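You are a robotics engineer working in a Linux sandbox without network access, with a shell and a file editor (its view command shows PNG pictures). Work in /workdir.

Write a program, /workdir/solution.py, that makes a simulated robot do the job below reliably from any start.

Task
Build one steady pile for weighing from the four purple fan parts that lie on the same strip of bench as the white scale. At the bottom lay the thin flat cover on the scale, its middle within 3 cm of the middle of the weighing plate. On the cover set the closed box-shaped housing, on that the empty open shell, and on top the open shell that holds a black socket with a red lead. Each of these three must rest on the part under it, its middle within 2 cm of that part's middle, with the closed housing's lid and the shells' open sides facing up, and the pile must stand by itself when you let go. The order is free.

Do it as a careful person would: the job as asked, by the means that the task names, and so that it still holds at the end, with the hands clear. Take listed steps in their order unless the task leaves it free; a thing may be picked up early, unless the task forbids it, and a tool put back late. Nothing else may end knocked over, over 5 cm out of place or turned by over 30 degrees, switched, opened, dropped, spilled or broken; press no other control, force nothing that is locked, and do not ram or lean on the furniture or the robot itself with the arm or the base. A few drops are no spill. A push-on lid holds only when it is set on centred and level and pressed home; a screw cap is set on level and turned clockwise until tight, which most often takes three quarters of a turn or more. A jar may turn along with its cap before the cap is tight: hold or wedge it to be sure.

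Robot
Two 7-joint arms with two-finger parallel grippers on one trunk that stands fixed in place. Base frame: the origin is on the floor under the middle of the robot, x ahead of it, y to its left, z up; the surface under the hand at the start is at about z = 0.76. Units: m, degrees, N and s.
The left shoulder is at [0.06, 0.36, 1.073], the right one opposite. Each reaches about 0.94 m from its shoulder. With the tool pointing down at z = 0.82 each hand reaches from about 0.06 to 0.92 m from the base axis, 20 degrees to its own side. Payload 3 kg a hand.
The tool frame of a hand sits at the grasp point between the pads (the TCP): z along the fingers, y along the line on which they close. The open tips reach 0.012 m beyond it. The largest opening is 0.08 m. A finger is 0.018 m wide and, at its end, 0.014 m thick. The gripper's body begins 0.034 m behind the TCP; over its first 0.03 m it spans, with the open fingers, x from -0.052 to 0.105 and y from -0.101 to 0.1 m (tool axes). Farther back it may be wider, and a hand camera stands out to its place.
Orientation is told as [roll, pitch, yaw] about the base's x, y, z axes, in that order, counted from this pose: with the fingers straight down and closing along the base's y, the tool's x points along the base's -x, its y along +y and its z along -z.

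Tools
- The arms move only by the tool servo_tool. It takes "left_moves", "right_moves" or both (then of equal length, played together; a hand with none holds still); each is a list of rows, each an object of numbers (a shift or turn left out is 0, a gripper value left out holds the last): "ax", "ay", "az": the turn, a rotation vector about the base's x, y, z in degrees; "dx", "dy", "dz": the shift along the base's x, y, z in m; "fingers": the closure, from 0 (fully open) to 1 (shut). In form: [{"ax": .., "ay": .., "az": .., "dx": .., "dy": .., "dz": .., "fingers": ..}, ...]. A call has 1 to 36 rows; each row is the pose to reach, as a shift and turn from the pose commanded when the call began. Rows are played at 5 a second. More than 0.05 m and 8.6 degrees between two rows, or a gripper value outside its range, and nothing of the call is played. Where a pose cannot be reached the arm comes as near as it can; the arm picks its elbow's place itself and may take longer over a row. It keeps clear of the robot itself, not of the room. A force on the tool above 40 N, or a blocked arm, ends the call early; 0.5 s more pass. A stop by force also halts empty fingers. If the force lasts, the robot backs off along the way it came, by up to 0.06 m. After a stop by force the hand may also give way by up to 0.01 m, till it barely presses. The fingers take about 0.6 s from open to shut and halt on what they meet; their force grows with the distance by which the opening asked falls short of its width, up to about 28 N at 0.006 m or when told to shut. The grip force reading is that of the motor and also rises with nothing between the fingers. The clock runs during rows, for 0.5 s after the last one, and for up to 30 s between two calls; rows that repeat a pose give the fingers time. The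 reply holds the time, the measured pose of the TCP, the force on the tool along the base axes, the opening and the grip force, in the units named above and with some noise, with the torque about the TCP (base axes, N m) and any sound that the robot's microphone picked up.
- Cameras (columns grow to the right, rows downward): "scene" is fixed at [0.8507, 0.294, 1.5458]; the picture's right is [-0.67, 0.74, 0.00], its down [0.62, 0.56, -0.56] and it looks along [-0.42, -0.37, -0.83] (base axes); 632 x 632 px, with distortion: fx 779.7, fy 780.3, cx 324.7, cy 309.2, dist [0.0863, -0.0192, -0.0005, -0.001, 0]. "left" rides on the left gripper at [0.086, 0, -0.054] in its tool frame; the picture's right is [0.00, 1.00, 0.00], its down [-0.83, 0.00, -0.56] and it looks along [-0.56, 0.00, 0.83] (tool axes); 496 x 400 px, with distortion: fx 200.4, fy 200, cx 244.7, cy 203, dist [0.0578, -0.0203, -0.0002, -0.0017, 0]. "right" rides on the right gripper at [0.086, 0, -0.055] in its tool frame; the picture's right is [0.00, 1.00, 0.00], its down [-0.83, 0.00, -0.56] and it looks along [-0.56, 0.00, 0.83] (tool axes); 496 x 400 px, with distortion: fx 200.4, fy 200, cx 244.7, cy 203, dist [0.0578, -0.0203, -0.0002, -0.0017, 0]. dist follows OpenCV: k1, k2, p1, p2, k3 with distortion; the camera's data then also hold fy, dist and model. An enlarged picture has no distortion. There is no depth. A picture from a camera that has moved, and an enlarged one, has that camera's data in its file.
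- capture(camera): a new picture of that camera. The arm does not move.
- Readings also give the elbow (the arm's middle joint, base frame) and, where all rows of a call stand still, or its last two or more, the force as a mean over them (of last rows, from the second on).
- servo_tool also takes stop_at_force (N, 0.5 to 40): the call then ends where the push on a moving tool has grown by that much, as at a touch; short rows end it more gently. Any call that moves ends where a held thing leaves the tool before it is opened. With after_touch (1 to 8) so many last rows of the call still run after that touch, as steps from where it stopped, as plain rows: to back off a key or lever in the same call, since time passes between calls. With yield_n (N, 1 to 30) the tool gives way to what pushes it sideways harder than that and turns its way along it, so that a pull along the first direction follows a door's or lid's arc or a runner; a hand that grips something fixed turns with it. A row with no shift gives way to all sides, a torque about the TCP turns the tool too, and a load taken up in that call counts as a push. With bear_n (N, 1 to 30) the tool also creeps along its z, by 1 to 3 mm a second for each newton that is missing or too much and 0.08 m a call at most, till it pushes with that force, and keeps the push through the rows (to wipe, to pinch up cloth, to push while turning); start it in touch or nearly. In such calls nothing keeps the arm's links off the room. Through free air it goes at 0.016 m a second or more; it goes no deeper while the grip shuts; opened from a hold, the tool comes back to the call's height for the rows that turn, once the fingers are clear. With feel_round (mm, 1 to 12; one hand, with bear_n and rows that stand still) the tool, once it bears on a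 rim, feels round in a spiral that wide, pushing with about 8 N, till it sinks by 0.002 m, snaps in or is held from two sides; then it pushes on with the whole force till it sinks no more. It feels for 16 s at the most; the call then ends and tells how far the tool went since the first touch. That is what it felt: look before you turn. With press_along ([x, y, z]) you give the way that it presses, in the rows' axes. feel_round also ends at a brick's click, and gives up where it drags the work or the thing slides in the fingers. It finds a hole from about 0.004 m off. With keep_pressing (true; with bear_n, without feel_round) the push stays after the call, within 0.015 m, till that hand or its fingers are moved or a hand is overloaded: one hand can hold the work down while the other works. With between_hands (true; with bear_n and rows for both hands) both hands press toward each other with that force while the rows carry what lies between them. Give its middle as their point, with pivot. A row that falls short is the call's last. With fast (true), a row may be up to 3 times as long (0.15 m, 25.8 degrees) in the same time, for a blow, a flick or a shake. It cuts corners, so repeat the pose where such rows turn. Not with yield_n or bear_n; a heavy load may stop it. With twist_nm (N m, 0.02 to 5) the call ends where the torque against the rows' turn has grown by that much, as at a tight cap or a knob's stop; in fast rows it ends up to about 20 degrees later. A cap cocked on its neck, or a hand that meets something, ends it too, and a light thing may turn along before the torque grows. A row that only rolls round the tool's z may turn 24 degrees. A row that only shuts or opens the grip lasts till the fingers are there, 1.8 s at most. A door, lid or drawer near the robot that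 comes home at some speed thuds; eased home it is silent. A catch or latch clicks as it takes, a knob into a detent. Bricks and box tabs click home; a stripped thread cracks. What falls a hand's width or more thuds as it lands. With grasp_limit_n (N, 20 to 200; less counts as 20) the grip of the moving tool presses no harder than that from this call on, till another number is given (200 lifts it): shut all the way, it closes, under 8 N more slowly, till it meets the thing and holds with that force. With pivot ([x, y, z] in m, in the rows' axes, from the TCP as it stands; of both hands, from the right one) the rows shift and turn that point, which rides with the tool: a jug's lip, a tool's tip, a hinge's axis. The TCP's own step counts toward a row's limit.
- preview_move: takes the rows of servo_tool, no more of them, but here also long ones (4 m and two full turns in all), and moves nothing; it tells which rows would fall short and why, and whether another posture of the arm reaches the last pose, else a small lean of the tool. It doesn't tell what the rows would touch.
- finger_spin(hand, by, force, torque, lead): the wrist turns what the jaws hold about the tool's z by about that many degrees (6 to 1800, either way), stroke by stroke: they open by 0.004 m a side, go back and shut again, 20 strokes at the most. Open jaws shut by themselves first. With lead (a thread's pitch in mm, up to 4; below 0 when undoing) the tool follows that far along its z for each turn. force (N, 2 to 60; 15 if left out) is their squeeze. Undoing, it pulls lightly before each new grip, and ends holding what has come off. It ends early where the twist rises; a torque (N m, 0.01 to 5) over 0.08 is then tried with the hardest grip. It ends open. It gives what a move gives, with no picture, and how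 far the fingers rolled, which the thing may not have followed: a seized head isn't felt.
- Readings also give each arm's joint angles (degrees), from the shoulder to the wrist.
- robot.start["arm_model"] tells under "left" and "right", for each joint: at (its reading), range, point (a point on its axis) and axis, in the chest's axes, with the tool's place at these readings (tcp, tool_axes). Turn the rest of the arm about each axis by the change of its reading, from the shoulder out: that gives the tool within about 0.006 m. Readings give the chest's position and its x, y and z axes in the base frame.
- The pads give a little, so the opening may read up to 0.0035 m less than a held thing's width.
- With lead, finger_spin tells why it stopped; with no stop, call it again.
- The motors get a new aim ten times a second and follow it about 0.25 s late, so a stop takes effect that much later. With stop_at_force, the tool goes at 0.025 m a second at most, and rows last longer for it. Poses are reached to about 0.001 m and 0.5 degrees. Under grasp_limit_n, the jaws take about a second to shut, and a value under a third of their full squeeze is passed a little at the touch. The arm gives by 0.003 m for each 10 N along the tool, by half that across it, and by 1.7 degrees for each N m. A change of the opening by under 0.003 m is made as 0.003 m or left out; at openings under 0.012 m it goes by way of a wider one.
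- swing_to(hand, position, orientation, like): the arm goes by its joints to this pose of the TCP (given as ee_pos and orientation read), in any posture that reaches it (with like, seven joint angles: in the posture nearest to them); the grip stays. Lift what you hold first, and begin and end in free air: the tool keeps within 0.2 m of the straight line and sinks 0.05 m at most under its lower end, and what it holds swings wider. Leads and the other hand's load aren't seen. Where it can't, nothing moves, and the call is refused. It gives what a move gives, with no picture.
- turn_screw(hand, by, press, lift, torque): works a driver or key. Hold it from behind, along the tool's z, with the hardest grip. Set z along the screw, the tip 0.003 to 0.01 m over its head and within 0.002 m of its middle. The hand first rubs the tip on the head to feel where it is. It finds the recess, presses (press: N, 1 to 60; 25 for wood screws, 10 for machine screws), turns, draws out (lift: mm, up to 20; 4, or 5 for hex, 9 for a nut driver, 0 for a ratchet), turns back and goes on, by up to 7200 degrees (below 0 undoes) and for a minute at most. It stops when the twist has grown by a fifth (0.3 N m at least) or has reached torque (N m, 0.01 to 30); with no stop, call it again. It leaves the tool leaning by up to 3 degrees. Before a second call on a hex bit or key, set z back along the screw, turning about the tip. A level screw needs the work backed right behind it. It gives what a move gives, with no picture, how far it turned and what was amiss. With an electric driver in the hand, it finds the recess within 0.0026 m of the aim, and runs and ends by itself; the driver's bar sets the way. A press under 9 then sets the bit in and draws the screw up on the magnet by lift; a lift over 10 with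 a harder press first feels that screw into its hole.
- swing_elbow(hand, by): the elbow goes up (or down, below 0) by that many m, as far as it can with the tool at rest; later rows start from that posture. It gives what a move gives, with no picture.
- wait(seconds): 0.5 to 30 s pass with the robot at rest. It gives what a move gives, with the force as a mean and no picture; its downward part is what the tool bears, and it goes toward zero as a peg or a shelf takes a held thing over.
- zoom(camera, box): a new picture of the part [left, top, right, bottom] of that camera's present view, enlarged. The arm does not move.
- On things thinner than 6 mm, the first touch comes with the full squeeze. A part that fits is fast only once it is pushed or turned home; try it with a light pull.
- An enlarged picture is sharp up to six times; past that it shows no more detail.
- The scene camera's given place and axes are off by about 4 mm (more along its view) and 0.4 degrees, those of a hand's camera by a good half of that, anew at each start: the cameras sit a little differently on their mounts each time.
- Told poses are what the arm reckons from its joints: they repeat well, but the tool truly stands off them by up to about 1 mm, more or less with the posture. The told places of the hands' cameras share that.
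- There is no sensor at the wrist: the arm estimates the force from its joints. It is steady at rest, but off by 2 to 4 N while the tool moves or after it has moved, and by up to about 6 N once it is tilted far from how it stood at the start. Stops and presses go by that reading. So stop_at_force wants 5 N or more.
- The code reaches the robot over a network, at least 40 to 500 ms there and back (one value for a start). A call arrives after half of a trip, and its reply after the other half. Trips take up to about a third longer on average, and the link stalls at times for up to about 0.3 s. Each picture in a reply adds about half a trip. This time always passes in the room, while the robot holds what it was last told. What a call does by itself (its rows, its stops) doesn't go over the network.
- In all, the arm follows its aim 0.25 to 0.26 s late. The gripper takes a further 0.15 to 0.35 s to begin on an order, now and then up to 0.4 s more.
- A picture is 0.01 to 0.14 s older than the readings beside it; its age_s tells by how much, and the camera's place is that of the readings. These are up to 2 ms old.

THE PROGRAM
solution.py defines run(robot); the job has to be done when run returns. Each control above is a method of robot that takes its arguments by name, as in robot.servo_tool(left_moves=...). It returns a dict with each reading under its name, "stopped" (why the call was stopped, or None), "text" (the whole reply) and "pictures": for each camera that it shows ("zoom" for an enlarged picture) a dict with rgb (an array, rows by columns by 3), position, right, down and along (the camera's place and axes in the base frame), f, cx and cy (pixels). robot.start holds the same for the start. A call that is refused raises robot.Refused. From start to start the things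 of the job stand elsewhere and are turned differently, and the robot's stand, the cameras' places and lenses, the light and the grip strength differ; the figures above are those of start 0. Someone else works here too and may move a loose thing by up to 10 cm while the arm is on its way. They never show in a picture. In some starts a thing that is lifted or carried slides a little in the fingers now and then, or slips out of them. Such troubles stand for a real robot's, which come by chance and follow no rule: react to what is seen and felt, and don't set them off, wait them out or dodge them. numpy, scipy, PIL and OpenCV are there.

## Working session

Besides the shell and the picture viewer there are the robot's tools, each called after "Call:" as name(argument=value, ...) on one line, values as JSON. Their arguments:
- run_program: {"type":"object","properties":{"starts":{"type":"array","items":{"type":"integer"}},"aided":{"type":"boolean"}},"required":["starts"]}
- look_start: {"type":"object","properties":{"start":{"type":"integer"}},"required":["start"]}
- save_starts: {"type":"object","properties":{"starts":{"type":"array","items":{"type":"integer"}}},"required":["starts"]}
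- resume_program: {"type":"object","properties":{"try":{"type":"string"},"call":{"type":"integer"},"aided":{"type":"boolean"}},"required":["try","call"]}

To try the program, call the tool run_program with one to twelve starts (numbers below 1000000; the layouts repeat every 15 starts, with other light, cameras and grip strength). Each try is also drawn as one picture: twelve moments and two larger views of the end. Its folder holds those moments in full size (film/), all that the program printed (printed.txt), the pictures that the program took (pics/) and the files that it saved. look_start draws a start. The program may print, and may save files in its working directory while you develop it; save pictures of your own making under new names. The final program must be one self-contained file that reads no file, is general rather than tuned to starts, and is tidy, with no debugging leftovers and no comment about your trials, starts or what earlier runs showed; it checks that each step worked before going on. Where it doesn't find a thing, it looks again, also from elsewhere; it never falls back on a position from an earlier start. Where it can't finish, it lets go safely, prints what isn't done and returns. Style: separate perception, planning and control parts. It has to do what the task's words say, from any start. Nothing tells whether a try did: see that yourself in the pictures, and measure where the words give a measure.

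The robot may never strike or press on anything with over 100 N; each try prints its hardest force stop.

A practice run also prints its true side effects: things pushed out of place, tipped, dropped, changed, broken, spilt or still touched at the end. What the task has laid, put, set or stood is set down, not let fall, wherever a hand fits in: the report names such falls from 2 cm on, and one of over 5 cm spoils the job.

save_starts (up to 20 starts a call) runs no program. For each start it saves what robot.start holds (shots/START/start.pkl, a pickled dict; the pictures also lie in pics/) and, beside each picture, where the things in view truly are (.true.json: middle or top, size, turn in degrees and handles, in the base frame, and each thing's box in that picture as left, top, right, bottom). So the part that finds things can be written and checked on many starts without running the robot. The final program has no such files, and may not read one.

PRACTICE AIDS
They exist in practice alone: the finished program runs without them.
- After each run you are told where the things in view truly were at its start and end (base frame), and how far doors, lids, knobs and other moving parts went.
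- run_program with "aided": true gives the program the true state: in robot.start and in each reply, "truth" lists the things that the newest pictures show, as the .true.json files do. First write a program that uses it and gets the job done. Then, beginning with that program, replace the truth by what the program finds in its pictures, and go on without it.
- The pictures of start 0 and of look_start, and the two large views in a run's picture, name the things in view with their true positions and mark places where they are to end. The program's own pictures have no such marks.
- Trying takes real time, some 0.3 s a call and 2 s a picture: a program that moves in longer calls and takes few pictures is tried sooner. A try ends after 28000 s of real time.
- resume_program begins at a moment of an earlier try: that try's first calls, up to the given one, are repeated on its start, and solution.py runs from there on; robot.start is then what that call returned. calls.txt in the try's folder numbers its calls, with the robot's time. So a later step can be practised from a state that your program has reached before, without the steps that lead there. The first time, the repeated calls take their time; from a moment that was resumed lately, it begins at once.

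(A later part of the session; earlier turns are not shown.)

Call:
run_program(starts=[1,9,13,26], aided=true)

```text
start 1: the program ran to its end; ended at 316 s after 164 calls; force stops 0; side effects: spare shell was dropped, not set down; picture: runs/010_start1/film.png
truly, at the start (base frame, m): fan cover middle [0.513, 0.144, 0.763], turned 90.0 degrees; kitchen scale pan top [0.612, -0.05, 0.778], turned 90.0 degrees; closed fan shell middle [0.685, -0.22, 0.774], turned 90.0 degrees; fan shell middle [0.685, 0.12, 0.774], turned 90.0 degrees; fan cover middle [0.685, -0.222, 0.79], turned 90.0 degrees; wired fan shell middle [0.585, -0.31, 0.774], turned 90.0 degrees; socket lead middle [0.586, -0.312, 0.779], turned to -80.0 degrees (shut 0.0, open 105.0); charging socket middle [0.585, -0.287, 0.766], turned 90.0 degrees; small button middle [0.599, -0.291, 0.764], turned 90.0 degrees; belt speed dial middle [0.614, 0.415, 0.827], turned to 0.0 degrees (shut -60.0, open 60.0); belt direction switch middle [0.684, 0.412, 0.827], turned to 0.0 degrees (shut 0.0, open 60.0); marker pen middle [0.665, -0.47, 0.769], turned 90.0 degrees; belt mains switch middle [0.684, 0.478, 0.827], turned to 60.0 degrees (shut 0.0, open 60.0); belt stop button middle [0.618, 0.525, 0.825], slid to -0.0 (shut 0.0, open 0.004); kitchen scale middle [0.63, -0.05, 0.769], turned 90.0 degrees; belt start button middle [0.618, 0.575, 0.825], slid to -0.0 (shut 0.0, open 0.004)
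truly, at the end (base frame, m): fan cover middle [0.617, -0.052, 0.781], turned -1.0 degrees; kitchen scale pan top [0.612, -0.05, 0.778], turned 90.0 degrees; closed fan shell middle [0.619, -0.05, 0.798], turned 176.0 degrees; fan shell middle [0.644, -0.003, 0.792], turned 177.0 degrees; fan cover middle [0.62, -0.051, 0.814], turned 176.0 degrees; wired fan shell middle [0.585, -0.31, 0.774], turned 90.0 degrees; socket lead middle [0.586, -0.312, 0.779], turned to -80.0 degrees (shut 0.0, open 105.0); charging socket middle [0.585, -0.287, 0.766], turned 90.0 degrees; small button middle [0.599, -0.291, 0.764], turned 90.0 degrees; kitchen scale tare button middle [0.716, 0.005, 0.779], slid to -0.0 (shut 0.0, open 0.002); kitchen scale middle [0.63, -0.05, 0.769], turned 90.0 degrees; belt speed dial middle [0.614, 0.415, 0.827], turned to 0.0 degrees (shut -60.0, open 60.0); marker pen middle [0.665, -0.47, 0.769], turned 90.0 degrees; belt direction switch middle [0.684, 0.412, 0.827], turned to 0.0 degrees (shut 0.0, open 60.0); belt mains switch middle [0.684, 0.478, 0.827], turned to 60.0 degrees (shut 0.0, open 60.0)
truly, parts that move: socket lead turns from 0 (shut) to 105 (open) degrees: -80 at the start, -80 to -80 on the way, -80 at the end; belt speed dial turns from -60 (shut) to 60 (open) degrees: 0 at the start, 0 to 0 on the way, 0 at the end; belt direction switch turns from 0 (shut) to 60 (open) degrees: 0 at the start, 0 to 0 on the way, 0 at the end; belt mains switch turns from 0 (shut) to 60 (open) degrees: 60 at the start, 60 to 60 on the way, 60 at the end; belt stop button slides from 0 (shut) to 4 (open) mm: -0 at the start, -0 to -0 on the way, -0 at the end; belt start button slides from 0 (shut) to 4 (open) mm: -0 at the start, -0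 to -0 on the way, -0 at the end; kitchen scale tare button slides from 0 (shut) to 2 (open) mm: -0 at the start, -0 to -0 on the way, -0 at the end
Note: DROP housing 0.82
Setback: the housing slipped out of the fingers.
Note: DROP empty shell 0.77
Setback: the empty shell slipped out of the fingers.
Setback: the next part cannot be taken where it lies.
Setback: the next part cannot be taken where it lies.
Setback: the next part cannot be taken where it lies.
Setback: the next part cannot be taken where it lies.
Setback: the next part cannot be taken where it lies.
Setback: the next part cannot be taken where it lies.
Setback: the next part cannot be taken where it lies.
Setback: the next part cannot be taken where it lies.
Setback: the next part cannot be taken where it lies.
Setback: the next part cannot be taken where it lies.
Setback: the next part cannot be taken where it lies.
Setback: the next part cannot be taken where it lies.
Setback: the next part cannot be taken where it lies.
Setback: the next part cannot be taken where it lies.
Setback: the next part cannot be taken where it lies.
Setback: the next part cannot be taken where it lies.

start 9: the program ran to its end; ended at 411 s after 164 calls; force stops 0; side effects: spare shell tipped; spare shell was dropped, not set down; picture: runs/010_start9/film.png
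truly, at the start (base frame, m): fan cover middle [0.584, 0.304, 0.763], turned 90.0 degrees; kitchen scale pan top [0.612, 0.0, 0.778], turned 90.0 degrees; closed fan shell middle [0.685, -0.17, 0.774], turned 90.0 degrees; fan shell middle [0.685, 0.17, 0.774], turned 90.0 degrees; fan cover middle [0.685, -0.171, 0.79], turned 90.0 degrees; wired fan shell middle [0.585, -0.26, 0.774], turned 90.0 degrees; socket lead middle [0.586, -0.262, 0.779], turned to -80.0 degrees (shut 0.0, open 105.0); charging socket middle [0.585, -0.236, 0.766], turned 90.0 degrees; small button middle [0.599, -0.24, 0.764], turned 90.0 degrees; belt speed dial middle [0.614, 0.465, 0.827], turned to 0.0 degrees (shut -60.0, open 60.0); kitchen scale middle [0.63, 0.0, 0.769], turned 90.0 degrees; belt direction switch middle [0.684, 0.462, 0.827], turned to 0.0 degrees (shut 0.0, open 60.0); marker pen middle [0.665, -0.42, 0.769], turned 90.0 degrees; belt mains switch middle [0.684, 0.528, 0.827], turned to 60.0 degrees (shut 0.0, open 60.0); belt stop button middle [0.618, 0.575, 0.825], slid to -0.0 (shut 0.0, open 0.004); kitchen scale tare button middle [0.716, 0.055, 0.779], slid to -0.0 (shut 0.0, open 0.002)
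truly, at the end (base frame, m): fan cover middle [0.614, 0.006, 0.781], turned 0.0 degrees; kitchen scale pan top [0.612, 0.0, 0.778], turned 90.0 degrees; closed fan shell middle [0.612, 0.002, 0.798], turned 179.0 degrees; fan shell middle [0.643, 0.049, 0.8], turned 165.0 degrees; fan cover middle [0.613, 0.002, 0.814], turned 179.0 degrees; wired fan shell middle [0.585, -0.26, 0.774], turned 90.0 degrees; belt start button middle [0.618, 0.625, 0.825], slid to -0.0 (shut 0.0, open 0.004); kitchen scale tare button middle [0.716, 0.055, 0.779], slid to -0.0 (shut 0.0, open 0.002); belt stop button middle [0.618, 0.575, 0.825], slid to -0.0 (shut 0.0, open 0.004); kitchen scale middle [0.63, 0.0, 0.769], turned 90.0 degrees; belt mains switch middle [0.684, 0.528, 0.827], turned to 60.0 degrees (shut 0.0, open 60.0); belt direction switch middle [0.684, 0.462, 0.827], turned to 0.0 degrees (shut 0.0, open 60.0); belt speed dial middle [0.614, 0.465, 0.827], turned to 0.0 degrees (shut -60.0, open 60.0)
truly, parts that move: socket lead turns from 0 (shut) to 105 (open) degrees: -80 at the start, -80 to -80 on the way, -80 at the end; belt speed dial turns from -60 (shut) to 60 (open) degrees: 0 at the start, 0 to 0 on the way, 0 at the end; belt direction switch turns from 0 (shut) to 60 (open) degrees: 0 at the start, 0 to 0 on the way, 0 at the end; belt mains switch turns from 0 (shut) to 60 (open) degrees: 60 at the start, 60 to 60 on the way, 60 at the end; belt stop button slides from 0 (shut) to 4 (open) mm: -0 at the start, -0 to -0 on the way, -0 at the end; kitchen scale tare button slides from 0 (shut) to 2 (open) mm: -0 at the start, -0 to -0 on the way, -0 at the end; belt start button slides from 0 (shut) to 4 (open) mm: -0 at the start, -0 to -0 on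 the way, -0 at the end
Note: DROP housing 0.71
Setback: the housing slipped out of the fingers.
Note: DROP empty shell 0.72
Setback: the empty shell slipped out of the fingers.
Setback: row 1 steps farther than a row can; nothing moved.
Setback: the left hand could not reach [0.633 0.736 0.99 ].
Setback: the left hand could not reach [0.633 0.736 0.99 ].
Setback: the left hand could not reach [0.633 0.736 0.99 ].
Setback: the left hand could not reach [0.633 0.736 0.99 ].
Setback: the left hand could not reach [0.633 0.736 0.99 ].
Setback: the left hand could not reach [0.633 0.736 0.99 ].
Setback: the left hand could not reach [0.633 0.736 0.99 ].
Setback: the left hand could not reach [0.633 0.736 0.99 ].
Setback: the left hand could not reach [0.633 0.736 0.99 ].
Setback: the left hand could not reach [0.633 0.736 0.99 ].
Setback: the left hand could not reach [0.633 0.736 0.99 ].
Setback: the left hand could not reach [0.633 0.736 0.99 ].
Setback: the left hand could not reach [0.633 0.736 0.99 ].
Setback: the left hand could not reach [0.633 0.736 0.99 ].

start 13: the program ran to its end; ended at 682 s after 318 calls; force stops 0; side effects: none; picture: runs/010_start13/film.png
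truly, at the start (base frame, m): fan cover middle [0.523, 0.113, 0.763], turned 90.0 degrees; kitchen scale pan top [0.612, -0.05, 0.778], turned 90.0 degrees; closed fan shell middle [0.685, -0.22, 0.774], turned 90.0 degrees; fan shell middle [0.685, 0.12, 0.774], turned 90.0 degrees; fan cover middle [0.685, -0.221, 0.79], turned 90.0 degrees; wired fan shell middle [0.585, -0.31, 0.774], turned 90.0 degrees; socket lead middle [0.586, -0.312, 0.779], turned to -80.0 degrees (shut 0.0, open 105.0); charging socket middle [0.585, -0.286, 0.766], turned 90.0 degrees; small button middle [0.599, -0.29, 0.764], turned 90.0 degrees; belt speed dial middle [0.614, 0.415, 0.827], turned to 0.0 degrees (shut -60.0, open 60.0); belt direction switch middle [0.684, 0.412, 0.827], turned to 0.0 degrees (shut 0.0, open 60.0); kitchen scale tare button middle [0.716, 0.005, 0.779], slid to -0.0 (shut 0.0, open 0.002); kitchen scale middle [0.63, -0.05, 0.769], turned 90.0 degrees; belt mains switch middle [0.684, 0.478, 0.827], turned to 60.0 degrees (shut 0.0, open 60.0); marker pen middle [0.665, -0.47, 0.769], turned 90.0 degrees; belt stop button middle [0.618, 0.525, 0.825], slid to -0.0 (shut 0.0, open 0.004)
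truly, at the end (base frame, m): fan cover middle [0.617, -0.042, 0.781], turned -1.0 degrees; kitchen scale pan top [0.612, -0.05, 0.778], turned 90.0 degrees; closed fan shell middle [0.617, -0.042, 0.798], turned 180.0 degrees; fan shell middle [0.616, -0.038, 0.831], turned 179.0 degrees; fan cover middle [0.618, -0.042, 0.814], turned 180.0 degrees; wired fan shell middle [0.615, -0.031, 0.858], turned 89.0 degrees; charging socket middle [0.616, -0.008, 0.85], turned 89.0 degrees; small button middle [0.629, -0.012, 0.848], turned 89.0 degrees; socket lead middle [0.616, -0.034, 0.863], turned to -80.1 degrees (shut 0.0, open 105.0); kitchen scale tare button middle [0.716, 0.005, 0.779], slid to -0.0 (shut 0.0, open 0.002); kitchen scale middle [0.63, -0.05, 0.769], turned 90.0 degrees; belt speed dial middle [0.614, 0.415, 0.827], turned to 0.0 degrees (shut -60.0, open 60.0); marker pen middle [0.665, -0.47, 0.769], turned 90.0 degrees; belt direction switch middle [0.684, 0.412, 0.827], turned to 0.0 degrees (shut 0.0, open 60.0); belt mains switch middle [0.684, 0.478, 0.827], turned to 60.0 degrees (shut 0.0, open 60.0); belt stop button middle [0.618, 0.525, 0.825], slid to -0.0 (shut 0.0, open 0.004)
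truly, parts that move: socket lead turns from 0 (shut) to 105 (open) degrees: -80 at the start, -80.1 to -80 on the way, -80.1 at the end; belt speed dial turns from -60 (shut) to 60 (open) degrees: 0 at the start, 0 to 0 on the way, 0 at the end; belt direction switch turns from 0 (shut) to 60 (open) degrees: 0 at the start, 0 to 0 on the way, 0 at the end; kitchen scale tare button slides from 0 (shut) to 2 (open) mm: -0 at the start, -0 to -0 on the way, -0 at the end; belt mains switch turns from 0 (shut) to 60 (open) degrees: 60 at the start, 60 to 60 on the way, 60 at the end; belt stop button slides from 0 (shut) to 4 (open) mm: -0 at the start, -0 to -0 on the way, -0 at the end; belt start button slides from 0 (shut) to 4 (open) mm: -0 at the start, -0 to -0 on the way, -0 at the end
Note: DROP cover 0.75
Setback: the cover slipped out of the fingers.
Note: DROP housing 0.78
Setback: the housing slipped out of the fingers.
Setback: the housing is not where it was.
Note: DROP empty shell 0.52
Setback: the empty shell slipped out of the fingers.
Setback: the empty shell is not where it was.
Setback: the empty shell is not where it was.
Note: DROP empty shell 0.83
Setback: the empty shell slipped out of the fingers.
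The pile stands on the scale.

start 26: the program ran to its end; ended at 375 s after 199 calls; force stops 0; side effects: spare shell was dropped, not set down; picture: runs/010_start26/film.png
truly, at the start (base frame, m): fan cover middle [0.524, 0.1, 0.763], turned 90.0 degrees; kitchen scale pan top [0.562, -0.05, 0.778], turned 90.0 degrees; closed fan shell middle [0.635, -0.22, 0.774], turned 90.0 degrees; fan shell middle [0.635, 0.12, 0.774], turned 90.0 degrees; fan cover middle [0.635, -0.222, 0.79], turned 90.0 degrees; wired fan shell middle [0.535, -0.31, 0.774], turned 90.0 degrees; kitchen scale tare button middle [0.666, 0.005, 0.779], slid to -0.0 (shut 0.0, open 0.002); socket lead middle [0.536, -0.312, 0.779], turned to -80.0 degrees (shut 0.0, open 105.0); charging socket middle [0.535, -0.287, 0.766], turned 90.0 degrees; small button middle [0.549, -0.291, 0.764], turned 90.0 degrees; kitchen scale middle [0.58, -0.05, 0.769], turned 90.0 degrees; belt direction switch middle [0.634, 0.412, 0.827], turned to 0.0 degrees (shut 0.0, open 60.0); belt speed dial middle [0.564, 0.415, 0.827], turned to 0.0 degrees (shut -60.0, open 60.0); marker pen middle [0.615, -0.47, 0.769], turned 90.0 degrees; belt mains switch middle [0.634, 0.478, 0.827], turned to 60.0 degrees (shut 0.0, open 60.0); belt stop button middle [0.568, 0.525, 0.825], slid to -0.0 (shut 0.0, open 0.004)
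truly, at the end (base frame, m): fan cover middle [0.564, -0.048, 0.781], turned 0.0 degrees; kitchen scale pan top [0.562, -0.05, 0.778], turned 90.0 degrees; closed fan shell middle [0.564, -0.046, 0.798], turned 180.0 degrees; fan shell middle [0.592, 0.005, 0.792], turned 176.0 degrees; fan cover middle [0.566, -0.046, 0.814], turned 180.0 degrees; wired fan shell middle [0.535, -0.31, 0.774], turned 90.0 degrees; socket lead middle [0.536, -0.312, 0.779], turned to -80.0 degrees (shut 0.0, open 105.0); charging socket middle [0.535, -0.287, 0.766], turned 90.0 degrees; small button middle [0.549, -0.291, 0.764], turned 90.0 degrees; kitchen scale tare button middle [0.666, 0.005, 0.779], slid to -0.0 (shut 0.0, open 0.002); kitchen scale middle [0.58, -0.05, 0.769], turned 90.0 degrees; belt speed dial middle [0.564, 0.415, 0.827], turned to 0.0 degrees (shut -60.0, open 60.0); marker pen middle [0.615, -0.47, 0.769], turned 90.0 degrees; belt direction switch middle [0.634, 0.412, 0.827], turned to 0.0 degrees (shut 0.0, open 60.0); belt mains switch middle [0.634, 0.478, 0.827], turned to 60.0 degrees (shut 0.0, open 60.0); belt stop button middle [0.568, 0.525, 0.825], slid to -0.0 (shut 0.0, open 0.004)
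truly, parts that move: kitchen scale tare button slides from 0 (shut) to 2 (open) mm: -0 at the start, -0 to -0 on the way, -0 at the end; socket lead turns from 0 (shut) to 105 (open) degrees: -80 at the start, -80 to -80 on the way, -80 at the end; belt direction switch turns from 0 (shut) to 60 (open) degrees: 0 at the start, 0 to 0 on the way, 0 at the end; belt speed dial turns from -60 (shut) to 60 (open) degrees: 0 at the start, 0 to 0 on the way, 0 at the end; belt mains switch turns from 0 (shut) to 60 (open) degrees: 60 at the start, 60 to 60 on the way, 60 at the end; belt stop button slides from 0 (shut) to 4 (open) mm: -0 at the start, -0 to -0 on the way, -0 at the end; belt start button slides from 0 (shut) to 4 (open) mm: -0 at the start, -0 to -0 on the way, -0 at the end
Note: DROP cover 0.73
Setback: the cover slipped out of the fingers.
Note: DROP empty shell 0.35
Setback: the empty shell slipped out of the fingers.
Note: DROP empty shell 0.61
Setback: the empty shell slipped out of the fingers.
Setback: the next part cannot be taken where it lies.
Setback: the next part cannot be taken where it lies.
Setback: the next part cannot be taken where it lies.
Setback: the next part cannot be taken where it lies.
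Setback: the next part cannot be taken where it lies.
Setback: the next part cannot be taken where it lies.
Setback: the next part cannot be taken where it lies.
Setback: the next part cannot be taken where it lies.
Setback: the next part cannot be taken where it lies.
Setback: the next part cannot be taken where it lies.
Setback: the next part cannot be taken where it lies.
Setback: the next part cannot be taken where it lies.
Setback: the next part cannot be taken where it lies.
Setback: the next part cannot be taken where it lies.
Setback: the next part cannot be taken where it lies.
```

```bash
cd /workdir; grep -vE "confirm .* (1.00|0.9.)|tipped" runs/010_start9/dbg.txt | sed -n '20,42p' | cut -c1-170; echo; grep -vE "confirm .* (1.00|0.9.)|scale" runs/010_start13/dbg.txt | sed -n '9,200p' | cut -c1-150 | tr -s ' '
```

```text
   identify [('housing', 39.7, 7, 155), ('housing', 35.0, 173, 155), ('housing', 32.4, 171, -25), ('housing', 32.3, 100, 158)]
   found housing [ 0.633 -0.052  0.799] [-0.744 -0.176  0.039]
184 Carry housing [ 0.633 -0.052  0.799] (array([-25.386,  -0.   ]), array([ 0.638, -0.054,  0.799]), 0.068)
   grip at [ 0.637 -0.054  0.798] [ 5.561  1.753 -0.152]
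   laid [ 0.486 -0.412  2.442]
   scale 0.69 [0.46, 0.0]
   confirm 0.033 0.85 [1. 3. 0.]
223 Carry empty shell [0.685 0.17  0.774] (array([-89.963,  -0.   ]), array([0.685, 0.165, 0.775]), 0.064)
   grip at [0.685 0.166 0.774] [4.331 0.349 0.689]
Note: DROP empty shell 0.72
Setback: the empty shell slipped out of the fingers.
   scale 0.57 [0.49, 0.0]
   confirm 0.033 0.74 [ 1. -4.  0.]
   identify [('empty shell', 39.8, 90, 165), ('empty shell', 33.5, 90, -15), ('empty shell', 33.4, 90, -15), ('empty shell', 30.7, 90, 166)]
   found empty shell [0.65  0.075 0.8  ] [0.181 0.154 0.399]
278 Topple empty shell [0.65  0.075 0.8  ] None
   scale 0.59 [0.45, 0.0]
   confirm 0.033 0.61 [-1.  0.  0.]
   confirm 0.006 0.44 [2. 7. 0.]
   identify [('housing', 42.0, 180, -1), ('housing', 41.9, 180, 179), ('empty shell', 39.4, 100, 180), ('empty shell', 39.2, 81, 0)]
   confirm 0.033 0.62 [-1. -2.  0.]
   found housing None [-1.262 -1.687 -0.749]
   identify [('housing', 35.9, 180, 47), ('empty shell', 34.6, 11, -121), ('housing', 34.5, 85, 37), ('empty shell', 34.2, 24, 61)]

84 Carry cover [0.524 0.113 0.763] (array([89.863, -0. ]), array([0.524, 0.108, 0.772]), 0.064)
 grip at [0.524 0.107 0.773] [-4.493 0.747 9.995]
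Note: DROP cover 0.75
Setback: the cover slipped out of the fingers.
 confirm 0.027 0.86 [-0. 2. 0.]
 identify [('cover', 28.2, 0, 22), ('cover', 25.4, 180, 21), ('cover', 17.6, 0, -158), ('cover', 14.4, 180, -157)]
 found cover [ 0.596 -0.008 0.781] [ 0.029 -0.278 -0.709]
139 Carry cover [ 0.596 -0.008 0.781] (array([22.392, -0. ]), array([ 0.592, -0.01 , 0.79 ]), 0.064)
 grip at [ 0.592 -0.009 0.792] [-4.466 0.268 10.697]
 laid [ 0.185 -0.489 -0.489]
 tipped cover 0.9 1.5
 confirm 0.027 0.87 [ 0. -0. 0.]
173 Carry housing [ 0.685 -0.219 0.777] (array([-92.427, -0. ]), array([ 0.685, -0.224, 0.776]), 0.064)
 grip at [ 0.688 -0.223 0.776] [ 4.122 1.293 -0.884]
Note: DROP housing 0.78
Setback: the housing slipped out of the fingers.
 confirm 0.006 0.77 [0. 1. 0.]
 tipped cover 0.2 1.7
 confirm 0.027 0.83 [-0. 1. 0.]
 identify [('housing', 34.4, 9, 158), ('housing', 30.6, 170, 158), ('housing', 30.0, 99, 160), ('housing', 29.9, 98, -22)]
 found housing [ 0.631 -0.092 0.801] [-3.313 1.259 0.851]
223 Carry housing [ 0.631 -0.092 0.801] (array([-21.931, -0. ]), array([ 0.636, -0.094, 0.799]), 0.069)
 confirm 0.033 0.72 [ 0. 4. -0.]
Setback: the housing is not where it was.
 confirm 0.006 0.77 [-0. 0. 0.]
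 tipped cover 0.2 1.6
 confirm 0.027 0.85 [-0. -0. 0.]
 identify [('housing', 34.5, 10, 158), ('housing', 30.7, 170, 158), ('housing', 30.0, 99, 160), ('housing', 30.0, 99, -22)]
 found housing [ 0.631 -0.092 0.801] [-3.381 1.179 0.823]
264 Carry housing [ 0.631 -0.092 0.801] (array([-21.93, -0. ]), array([ 0.636, -0.094, 0.799]), 0.069)
 confirm 0.033 0.79 [ 0. 3. -0.]
 grip at [ 0.635 -0.09 0.798] [ 5.192 2.417 -2.235]
 laid [0.57 1.171 2.717]
 tipped housing 0.6 1.2
 confirm 0.027 0.86 [0. 1. 0.]
302 Carry empty shell [0.685 0.123 0.773] (array([-90.691, -0. ]), array([0.685, 0.118, 0.775]), 0.064)
 confirm 0.027 0.77 [-2. 0. -0.]
 grip at [0.685 0.115 0.775] [ 5.129 -2.014 1.564]
Note: DROP empty shell 0.52
Setback: the empty shell slipped out of the fingers.
 tipped housing 0.9 1.7
 identify [('empty shell', 37.6, 0, 168), ('empty shell', 31.4, 0, -11), ('empty shell', 1.7, 90, -121), ('empty shell', 1.6, 90, -121)]
 found empty shell [0.66 0.068 0.773] [-0.098 -0.324 -0.765]
350 Drag empty shell [0.66 0.068 0.773] (array([-11.599, -0. ]), array([0.665, 0.067, 0.799]), 0.028)
 tipped housing 1.3 1.6
 identify [('empty shell', 38.8, 0, 167), ('empty shell', 32.9, 0, -13), ('empty shell', -0.2, 90, -78), ('empty shell', -0.3, 90, -90)]
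 found empty shell [0.659 0.094 0.773] [-0.088 -0.169 -0.954]
392 Drag empty shell [0.659 0.094 0.773] (array([-13.018, -0. ]), array([0.664, 0.092, 0.799]), 0.028)
 tipped housing 0.9 1.4
 identify [('empty shell', 38.7, 0, 167), ('empty shell', 32.8, 5, -13), ('empty shell', -0.1, 90, -95), ('empty shell', -0.3, 90, -98)]
 found empty shell [0.665 0.097 0.773] [ 0.044 -0.253 -1.018]
434 Carry empty shell [0.665 0.097 0.773] (array([-13.19, -0. ]), array([0.67 , 0.096, 0.775]), 0.064)
 confirm 0.027 0.67 [-0. 2. -0.]
Setback: the empty shell is not where it was.
 tipped housing 1.3 1.6
 identify [('empty shell', 39.3, 0, 167), ('empty shell', 33.1, 0, -13), ('empty shell', -0.3, 90, -76), ('empty shell', -0.4, 90, -92)]
 found empty shell [0.665 0.097 0.773] [-0.141 0.179 -0.613]
474 Carry empty shell [0.665 0.097 0.773] (array([-13.229, -0. ]), array([0.67 , 0.096, 0.775]), 0.064)
 confirm 0.027 0.72 [ 0. 2. -0.]
Setback: the empty shell is not where it was.
 tipped housing 0.7 2.2
 identify [('empty shell', 39.9, 0, 167), ('empty shell', 33.4, 0, -13), ('empty shell', 0.6, 87, -53), ('empty shell', -0.1, 90, -76)]
 found empty shell [0.665 0.097 0.773] [ 0.127 -0.032 -0.675]
513 Drag empty shell [0.665 0.097 0.773] (array([-13.256, -0. ]), array([0.67 , 0.096, 0.799]), 0.028)
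 tipped housing 0.8 2.2
 identify [('empty shell', 40.2, 0, 167), ('empty shell', 33.5, 0, -13), ('empty shell', 0.1, 94, -47), ('empty shell', 0.0, 90, -85)]
 found empty shell [0.672 0.097 0.773] [ 0.07 -0.063 -0.63 ]
554 Carry empty shell [0.672 0.097 0.773] (array([-13.339, -0. ]), array([0.677, 0.096, 0.775]), 0.064)
 grip at [0.677 0.096 0.774] [5.252 0.559 0.558]
Note: DROP empty shell 0.83
Setback: the empty shell slipped out of the fingers.
 tipped housing 0.9 2.5
 identify [('empty shell', 40.8, 0, -179), ('empty shell', 34.5, 0, 1), ('empty shell', 0.8, 80, -24)]
 found empty shell [0.63 0.114 0.773] [-0.219 0.32 -0.178]
606 Carry empty shell [0.63 0.114 0.773] (array([ 1.528, -0. ]), array([0.635, 0.114, 0.775]), 0.064)
 grip at [0.634 0.114 0.775] [3.835 0.22 1.365]
 laid [ 0.41 -0.463 0.355]
 tipped empty shell 1.2 1.7
644 Carry wired shell [ 0.585 -0.308 0.773] (array([88.837, -0. ]), array([ 0.585, -0.313, 0.775]), 0.065)
 grip at [ 0.582 -0.317 0.775] [-3.898 -0.01 2.008]
 laid [ 1.641 -0.079 1.811]
 tipped wired shell 3.5 -1.0
```

```bash
cd /workdir && wc -l src/*.py && cat mk.sh && cat src/a_shapes.py src/b_vision.py
```

```text
  202 src/a_shapes.py
  192 src/b_vision.py
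   78 src/c_bench.py
  159 src/d_parts.py
  246 src/e_plan.py
  111 src/f_hands.py
  248 src/g_job.py
 1236 total
#!/bin/bash
# dev build: mk.sh [extra file]
( cat src/*.py; echo; echo "DEBUG=True"; [ -n "$1" ] && cat $1; cat dev_run.py ) > solution.py
python -c "import ast;ast.parse(open('solution.py').read())"
"""Pile the four purple fan parts on the scale: cover, housing, empty shell, wired shell.

The file has four sections: geometry, perception, planning and control. The robot works in
rounds: it surveys the bench with both hand cameras, plans one step from what it sees, and
carries that step out. A part that was shifted or dropped is thus simply found again.
"""
from contextlib import suppress
from dataclasses import dataclass, field, replace

import cv2
import numpy as np
from scipy import ndimage, stats
from scipy.spatial import cKDTree
from scipy.spatial.transform import Rotation

# ======================================================================================
# Geometry: poses and the shapes of the parts, the scale and the gripper (metres, degrees)
# ======================================================================================

MM = 0.001
UP = np.array([0.0, 0.0, 1.0])
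BENCH_Z = 0.76
SCALE_SIZE = np.array([0.22, 0.17, 0.018])      # x points toward the display
PLATE_MIDDLE = np.array([-0.018, 0.0, 0.009])   # from the middle of the scale's body
SCALE_BUTTON = np.array([0.087, 0.055, 0.01])
RAIL_WIDTH, RAIL_HEIGHT = 0.032, 0.027          # the rail between the strip and the belt
STRIP_WIDTH = 0.31
TIP = 0.012                                     # the finger tips reach this far past the TCP
WIDEST_GAP = 0.08
TOOL_DOWN = np.diag([-1.0, 1.0, -1.0])


def turn(axis, degrees):
    return Rotation.from_rotvec(np.asarray(axis, float) * degrees, degrees=True).as_matrix()


def unit(vector):
    return vector / np.linalg.norm(vector)


def wrap(degrees, period=360.0):
    return (degrees + period / 2) % period - period / 2


@dataclass
class Pose:
    """Axes (as columns) and origin of a thing. A part's x runs toward its prongs, its z
    toward its lid or open side, and its origin is the middle of its bounding box."""
    R: np.ndarray
    t: np.ndarray

    def __matmul__(self, other):
        return Pose(self.R @ other.R, self.R @ other.t + self.t)

    def inverse(self):
        return Pose(self.R.T, -self.R.T @ self.t)

    def world(self, points):
        return np.asarray(points) @ self.R.T + self.t

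    def local(self, points):
        return (np.asarray(points) - self.t) @ self.R

    def shifted(self, by):
        return Pose(self.R, self.t + by)

    def at_height(self, z):
        return Pose(self.R, np.array([self.t[0], self.t[1], z]))

    def angle_to(self, other):
        return np.degrees(Rotation.from_matrix(other.R @ self.R.T).magnitude())

    @property
    def yaw(self):
        return np.degrees(np.arctan2(self.R[1, 0], self.R[0, 0]))

    @property
    def tilt(self):
        return np.degrees(np.arccos(np.clip(self.R[2, 2], -1, 1)))


def level_pose(position, yaw):
    return Pose(turn(UP, yaw), np.array(position, float))


def tool_pose(position, yaw, pitch=0.0):
    """A hand whose fingers close along a level line. At yaw 0 its camera is on the robot's
    side; at pitch 0 it points straight down, and at pitch 90 straight ahead."""
    return Pose(turn(UP, yaw) @ turn((0, 1, 0), -pitch) @ TOOL_DOWN, np.array(position, float))


def tool_angles(tool):
    """The yaw and the pitch that tool_pose takes."""
    return np.degrees([np.arctan2(-tool.R[0, 1], tool.R[1, 1]),
                       np.arctan2(-tool.R[2, 0], -tool.R[2, 2])])


def corners(low, high):
    return np.array([[x, y, z] for x in (low[0], high[0]) for y in (low[1], high[1])
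                     for z in (low[2], high[2])], float)


def lattice(low, high, spacing=0.005):
    """Points that fill a box."""
    axes = [np.linspace(a, b, int(np.ceil((b - a) / spacing)) + 1) for a, b in zip(low, high)]
    return np.stack(np.meshgrid(*axes), axis=-1).reshape(-1, 3)


class Shape:
    """The outside of a part as three convex pieces: its body and its two sides, which run
    out into the prongs. Points are given in mm for y > 0, with z from the foot."""

    def __init__(self, size, body, side):
        self.size = np.array(size) * MM
        self.height = self.size[2]
        mirror, foot = np.array([1, -1, 1]), np.array([0, 0, size[2] / 2])
        body, side = (np.array(body) - foot) * MM, (np.array(side) - foot) * MM
        self.pieces = [np.vstack([body, body * mirror]), side, side * mirror]
        self.points = np.vstack(self.pieces)
        self.filling = lattice(-self.size / 2, self.size / 2)


def rounded_prong(y, radius, inset=0.0):
    """The half circle in which a shell's side ends."""
    angles = np.radians(np.linspace(-90, 90, 7))
    return [(39 + (radius - inset) * np.cos(a), y, radius + (radius - inset) * np.sin(a))
            for a in angles]


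def lid_points(z):
    body = [(-52, 22, z), (-52, 21, z + 3), (-50, 18, z + 6), (19, 18, z + 6), (19, 22, z)]
    side = [(x, y, z + h) for x in (-50, 41) for y, h in ((22, 0), (21.3, 3), (18, 6), (13, 6))]
    return body, side + [(50, y, z + h) for y, h in ((22, 0), (21, 2.5), (13, 3.5), (13, 0))]


SHELL_BODY = [(-52.5, 19, 27), (-52.5, 19, 2.5), (-50, 19, 0), (-51, 21.3, 27), (-51, 21.3, 2),
              (15, 20, 27), (29, 12, 11), (29, 12, 0)]
SHELL_SIDE = ([(-49.5, 22, 27), (-49.5, 22, 2.5), (-49.5, 19.5, 0), (-49.5, 20, 27),
               (39, 20, 27), (39, 19.5, 0), (39, 11.3, 0), (20, 11.3, 18), (50.5, 11.3, 19),
               (52.5, 11.3, 13.5), (50.5, 11.3, 6.8), (45.8, 11.3, 1.8)]
              + rounded_prong(22, 13.5, 0.5))
SHELL = Shape((105, 44, 27), SHELL_BODY, SHELL_SIDE)
COVER = Shape((102, 44, 6), *(np.add(points, (1, 0, 0)) for points in lid_points(0)))
HOUSING = Shape((105, 44, 33), SHELL_BODY + lid_points(27)[0], SHELL_SIDE + lid_points(27)[1])

ORDER = ("cover", "housing", "empty shell", "wired shell")
SHAPES = dict(zip(ORDER, (COVER, HOUSING, SHELL, SHELL)))


def foot_z(shape, pose):
    return pose.world(shape.points)[:, 2].min()


def top_z(shape, pose):
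    return pose.world(shape.points)[:, 2].max()


def gripper_outline(gap):
    """Convex pieces, in the tool's axes, that hide things from the hand's own camera."""
    half = gap / 2
    pad = corners((-0.010, half - MM, -0.009), (0.010, half + 0.015, TIP + MM))
    link = np.vstack([corners((-0.010, half + 0.003, -0.009), (0.010, half + 0.016, 0.003)),
                      corners((-0.014, half + 0.016, -0.036), (0.014, half + 0.042, -0.03))])
    body = corners((-0.035, -0.1, -0.05), (0.03, 0.1, -0.036))
    mirror = np.array([1, -1, 1])
    return [pad, link, pad * mirror, link * mirror, body]

@dataclass
class Scene:
    """What is known of the bench: the scale, the rail, and the parts by name."""
    scale: Pose
    rail: Pose
    parts: dict = field(default_factory=dict)
    free_places: list = field(default_factory=list)     # where parts have lain on the bench

    @property
    def plate(self):
        return self.scale.world(PLATE_MIDDLE)

    @property
    def missing(self):
        return [name for name in ORDER if name not in self.parts]

    def solids(self, without=None):
        return [(SHAPES[name], pose) for name, pose in self.parts.items() if name != without]

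    def on_strip(self, points, margin=0.0):
        across = -self.rail.local(points)[..., 0]
        return (across > margin) & (across < STRIP_WIDTH - margin)

    def ground_z(self, point):
        on_scale = (np.abs(self.scale.local(point)[:2]) < SCALE_SIZE[:2] / 2).all()
        return self.plate[2] if on_scale else BENCH_Z

    def lies_on(self, upper, lower):
        """Whether one part is partly above another."""
        top, bottom = (self.parts[name].world(SHAPES[name].filling) for name in (upper, lower))
        distance, nearest = cKDTree(bottom[:, :2]).query(top[:, :2])
        over = distance < 0.003
        return over.mean() > 0.05 and top[over, 2].mean() > bottom[nearest[over], 2].mean() + 0.01



# ======================================================================================
# Perception: colour evidence, silhouette fits, the scale and the rail
# ======================================================================================

PURPLE = np.array([0.075, 0.18])    # log(R/G), log(B/G) of the parts against the grey bench


def chroma(rgb):
    return np.log((rgb[..., [0, 2]] + 3.0) / (rgb[..., [1]] + 3.0))


def white_point(picture):
    """The camera's colour cast: the commonest tint of the bright pixels of a wide view."""
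    rgb = cv2.blur(picture["rgb"].astype(np.float32), (3, 3))
    green = rgb[..., 1]
    bright = (green > np.percentile(green, 55)) & (rgb.max(axis=2) < 245)
    return np.median(chroma(rgb[bright]), axis=0)


class View:
    """One picture without distortion. Its evidence is +1 where a pixel is purple, -1 where
    it is not, and 0 where glare, a grazing angle or the gripper leaves that open."""

    def __init__(self, picture, white, hiding):
        self.eye = np.array(picture["position"], float)
        self.axes = np.array([picture["right"], picture["down"], picture["along"]], float)
        self.f = picture["f"]
        self.centre = np.array([picture["cx"], picture["cy"]], float)
        rgb, self.seen = self._undistorted(picture)
        self.seen &= ~self.mask(hiding)
        self.grey = rgb.mean(axis=2)
        self.tint = chroma(cv2.GaussianBlur(rgb, (0, 0), 0.8)) - white.astype(np.float32)
        self.evidence = self._evidence()

    def _undistorted(self, picture):
        rgb = picture["rgb"].astype(np.float32)
        self.shape = rgb.shape[:2]
        given = np.array([[self.f, 0, self.centre[0]],
                          [0, picture.get("fy", self.f), self.centre[1]], [0, 0, 1]])
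        wanted = given.copy()
        wanted[1, 1] = self.f
        dist = np.array(picture.get("dist", np.zeros(5)), float)
        u, v = cv2.initUndistortRectifyMap(given, dist, None, wanted, self.shape[::-1],
                                           cv2.CV_32FC1)
        seen = (u > 1) & (v > 1) & (u < self.shape[1] - 2) & (v < self.shape[0] - 2)
        return cv2.remap(rgb, u, v, cv2.INTER_LINEAR, borderMode=cv2.BORDER_REPLICATE), seen

    def _evidence(self):
        grey = cv2.GaussianBlur(self.grey, (0, 0), 0.8)
        tint = self.tint * (grey / (grey + 8))[..., None]
        along = tint @ (PURPLE / PURPLE.dot(PURPLE))
        across = tint @ (np.array([PURPLE[1], -PURPLE[0]]) / PURPLE.dot(PURPLE))
        purple = along - 1.5 * np.maximum(np.abs(across) - 0.35, 0)
        evidence = np.clip((purple - 0.45) / 0.25, -1, 1)
        usual = np.percentile(grey[self.seen], 80)
        glare = np.clip((grey - min(1.12 * usual, 215)) / 25, 0, 1)
        dark = np.clip((30 - grey) / 15, 0, 1)
        v, u = np.indices(self.shape)
        rays = np.dstack([u - self.centre[0], v - self.centre[1], np.full(self.shape, self.f)])
        steep = np.clip((-rays @ self.axes[:, 2] / np.linalg.norm(rays, axis=2) - 0.48) / 0.08, 0, 1)
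        evidence *= np.where(evidence < 0, (1 - glare) * steep, 1) * (1 - 0.8 * dark) * self.seen
        return evidence.astype(np.float32)

    def correct(self, mount_error):
        self.eye = self.eye + mount_error @ self.axes

    def in_camera(self, points):
        return (np.asarray(points) - self.eye) @ self.axes.T

    def project(self, points):
        q = self.in_camera(points)
        return self.centre + self.f * q[..., :2] / np.maximum(q[..., 2:], 0.005)

    def pixel_size(self, point):
        return max(self.in_camera(point)[2], 0.02) / self.f

    def sample(self, image, uv):
        uv = np.asarray(uv, np.float32)
        return cv2.remap(image.astype(np.float32, copy=False), uv[..., 0], uv[..., 1],
                         cv2.INTER_LINEAR, borderMode=cv2.BORDER_CONSTANT)

    def mask(self, pieces):
        """The pixels covered by convex pieces that are given by their corner points."""
        mask = np.zeros(self.shape, np.uint8)
        for points in pieces:
            uv = np.clip(self.project(points), -5000, 5000)
            hull = cv2.convexHull(np.round(uv * 16).astype(np.int32))
            cv2.fillConvexPoly(mask, hull, 1, cv2.LINE_8, 4)
        return mask.astype(bool)


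def pieces_of(parts):
    return [pose.world(piece) for shape, pose in parts for piece in shape.pieces]


def outline(view, part, others):
    """Points on the outline of a part where no other part lies before or behind it: their
    places in the room, their pixels and their outward normals in the picture."""
    hulls = []
    for points in pieces_of([part, *others]):
        uv = view.project(points)
        ring = cv2.convexHull(uv.astype(np.float32), returnPoints=False)[:, 0]
        edge = np.roll(uv[ring], -1, axis=0) - uv[ring]
        length = np.linalg.norm(edge, axis=1) + 1e-9
        normal = np.stack([edge[:, 1], -edge[:, 0]], axis=1) / length[:, None]
        hulls.append((points[ring], normal, (normal * uv[ring]).sum(axis=1)))
    places, normals = [], []
    for ring, normal, _ in hulls[:len(part[0].pieces)]:
        closed = np.vstack([ring, ring[:1]])
        run = np.r_[0, np.cumsum(np.linalg.norm(np.diff(closed, axis=0), axis=1))]
        steps = np.arange(MM, run[-1], 2.5 * MM)
        places.append(np.stack([np.interp(steps, run, c) for c in closed.T], axis=1))
        normals.append(normal[np.searchsorted(run, steps) - 1])
    places, normals = np.vstack(places), np.vstack(normals)
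    uv = view.project(places)
    beyond = uv + normals * (MM / view.pixel_size(part[1].t))
    free = view.in_camera(places)[:, 2] > 0.02
    for _, normal, limit in hulls:
        free &= (beyond @ normal.T > limit).any(axis=1)
    return places[free], uv[free], normals[free]


def find_edges(view, uv, normals, reach):
    """Along each normal, the distance in pixels to where purple ends, and how clear that is."""
    steps = np.linspace(-reach, reach, 21)
    profile = view.sample(view.evidence, uv[:, None] + steps[None, :, None] * normals[:, None])
    total = np.cumsum(profile, axis=1) - profile / 2
    best = total.max(axis=1)
    clarity = np.clip(np.minimum(best - total[:, 0], best - total[:, -1]) / 2.5, 0, 1)
    odds = np.exp(3 * (total - best[:, None]))
    odds /= odds.sum(axis=1, keepdims=True)
    distance = odds @ steps
    return distance, clarity, odds @ steps ** 2 - distance ** 2


# How far a fit may move a part: shifts (m) along, and turns (degrees) about, x, y and z.
RESTING = (0.03, 0.03, 0.00005, 0.02, 0.02, 30)
LEVEL = (0.01, 0.01, 0.0004, 0.02, 0.02, 5)
TUMBLED = (0.03, 0.03, 0.02, 30, 30, 30)


def fit(views, shape, start, others, spread, reach=0.015):
    """Move a part from its start pose until its outline lies on the purple edges."""
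    prior = np.diag(np.r_[spread[:3], np.radians(spread[3:])] ** -2.0)
    pose = start
    for stage in np.maximum(reach * 0.8 ** np.arange(12), 0.004):
        matrix = prior + np.diag(np.repeat([stage, 20 * stage], 3) ** -2.0)
        back = Rotation.from_matrix(start.R @ pose.R.T).as_rotvec()
        pull = prior @ np.r_[start.t - pose.t, back]
        for view in views:
            places, uv, normals = outline(view, (shape, pose), others)
            if len(uv) == 0:
                continue
            pixel = view.pixel_size(pose.t)
            span = max(stage / pixel, 3.0)
            distance, clarity, blur = find_edges(view, uv, normals, span)
            weight = 0.15 * clarity / (0.3 + (0.4 * MM / pixel) ** 2 + blur)
            weight /= 1 + (2.5 * distance / span) ** 2
            slant = -(normals * (uv - view.centre)).sum(axis=1) / view.f
            shift = np.c_[normals, slant] @ view.axes * view.f / view.in_camera(places)[:, 2:]
            rows = np.c_[shift, np.cross(places - pose.t, shift)]
            matrix += rows.T @ (rows * weight[:, None])
            pull += rows.T @ (weight * distance)
        step = np.linalg.solve(matrix, pull)
        pose = Pose(Rotation.from_rotvec(step[3:]).as_matrix() @ pose.R, pose.t + step[:3])
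    return pose


def agreement(views, part, others):
    """The share of a part's visible outline that lies on a purple edge. The short ends count
    more than the long sides, which agree even when the part has shifted lengthwise."""
    hits = visible = 3
    for view in views:
        _, uv, normals = outline(view, part, others)
        if len(uv) == 0:
            continue
        margin = max(4 * MM / view.pixel_size(part[1].t), 2.0) * normals
        inner, outer = view.sample(view.evidence, np.stack([uv - margin, uv + margin]))
        lengthwise = np.subtract(*view.project(part[1].world([(0.01, 0, 0), (-0.01, 0, 0)])))
        weight = 1 + 3 * (normals @ unit(lengthwise)) ** 2
        good = (inner > 0) & (outer < 0)
        hits += weight[good].sum()
        visible += weight[good | (inner < -0.3) | (outer > 0.3)].sum()
    return hits / visible


def explained_area(views, part, others):
    """The purple that only this part accounts for, less what it claims wrongly (m2 a view)."""
    areas = [view.evidence[view.mask(pieces_of([part])) & ~view.mask(pieces_of(others))].sum()
             * view.pixel_size(part[1].t) ** 2 for view in views]
    return float(np.mean(areas))
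```

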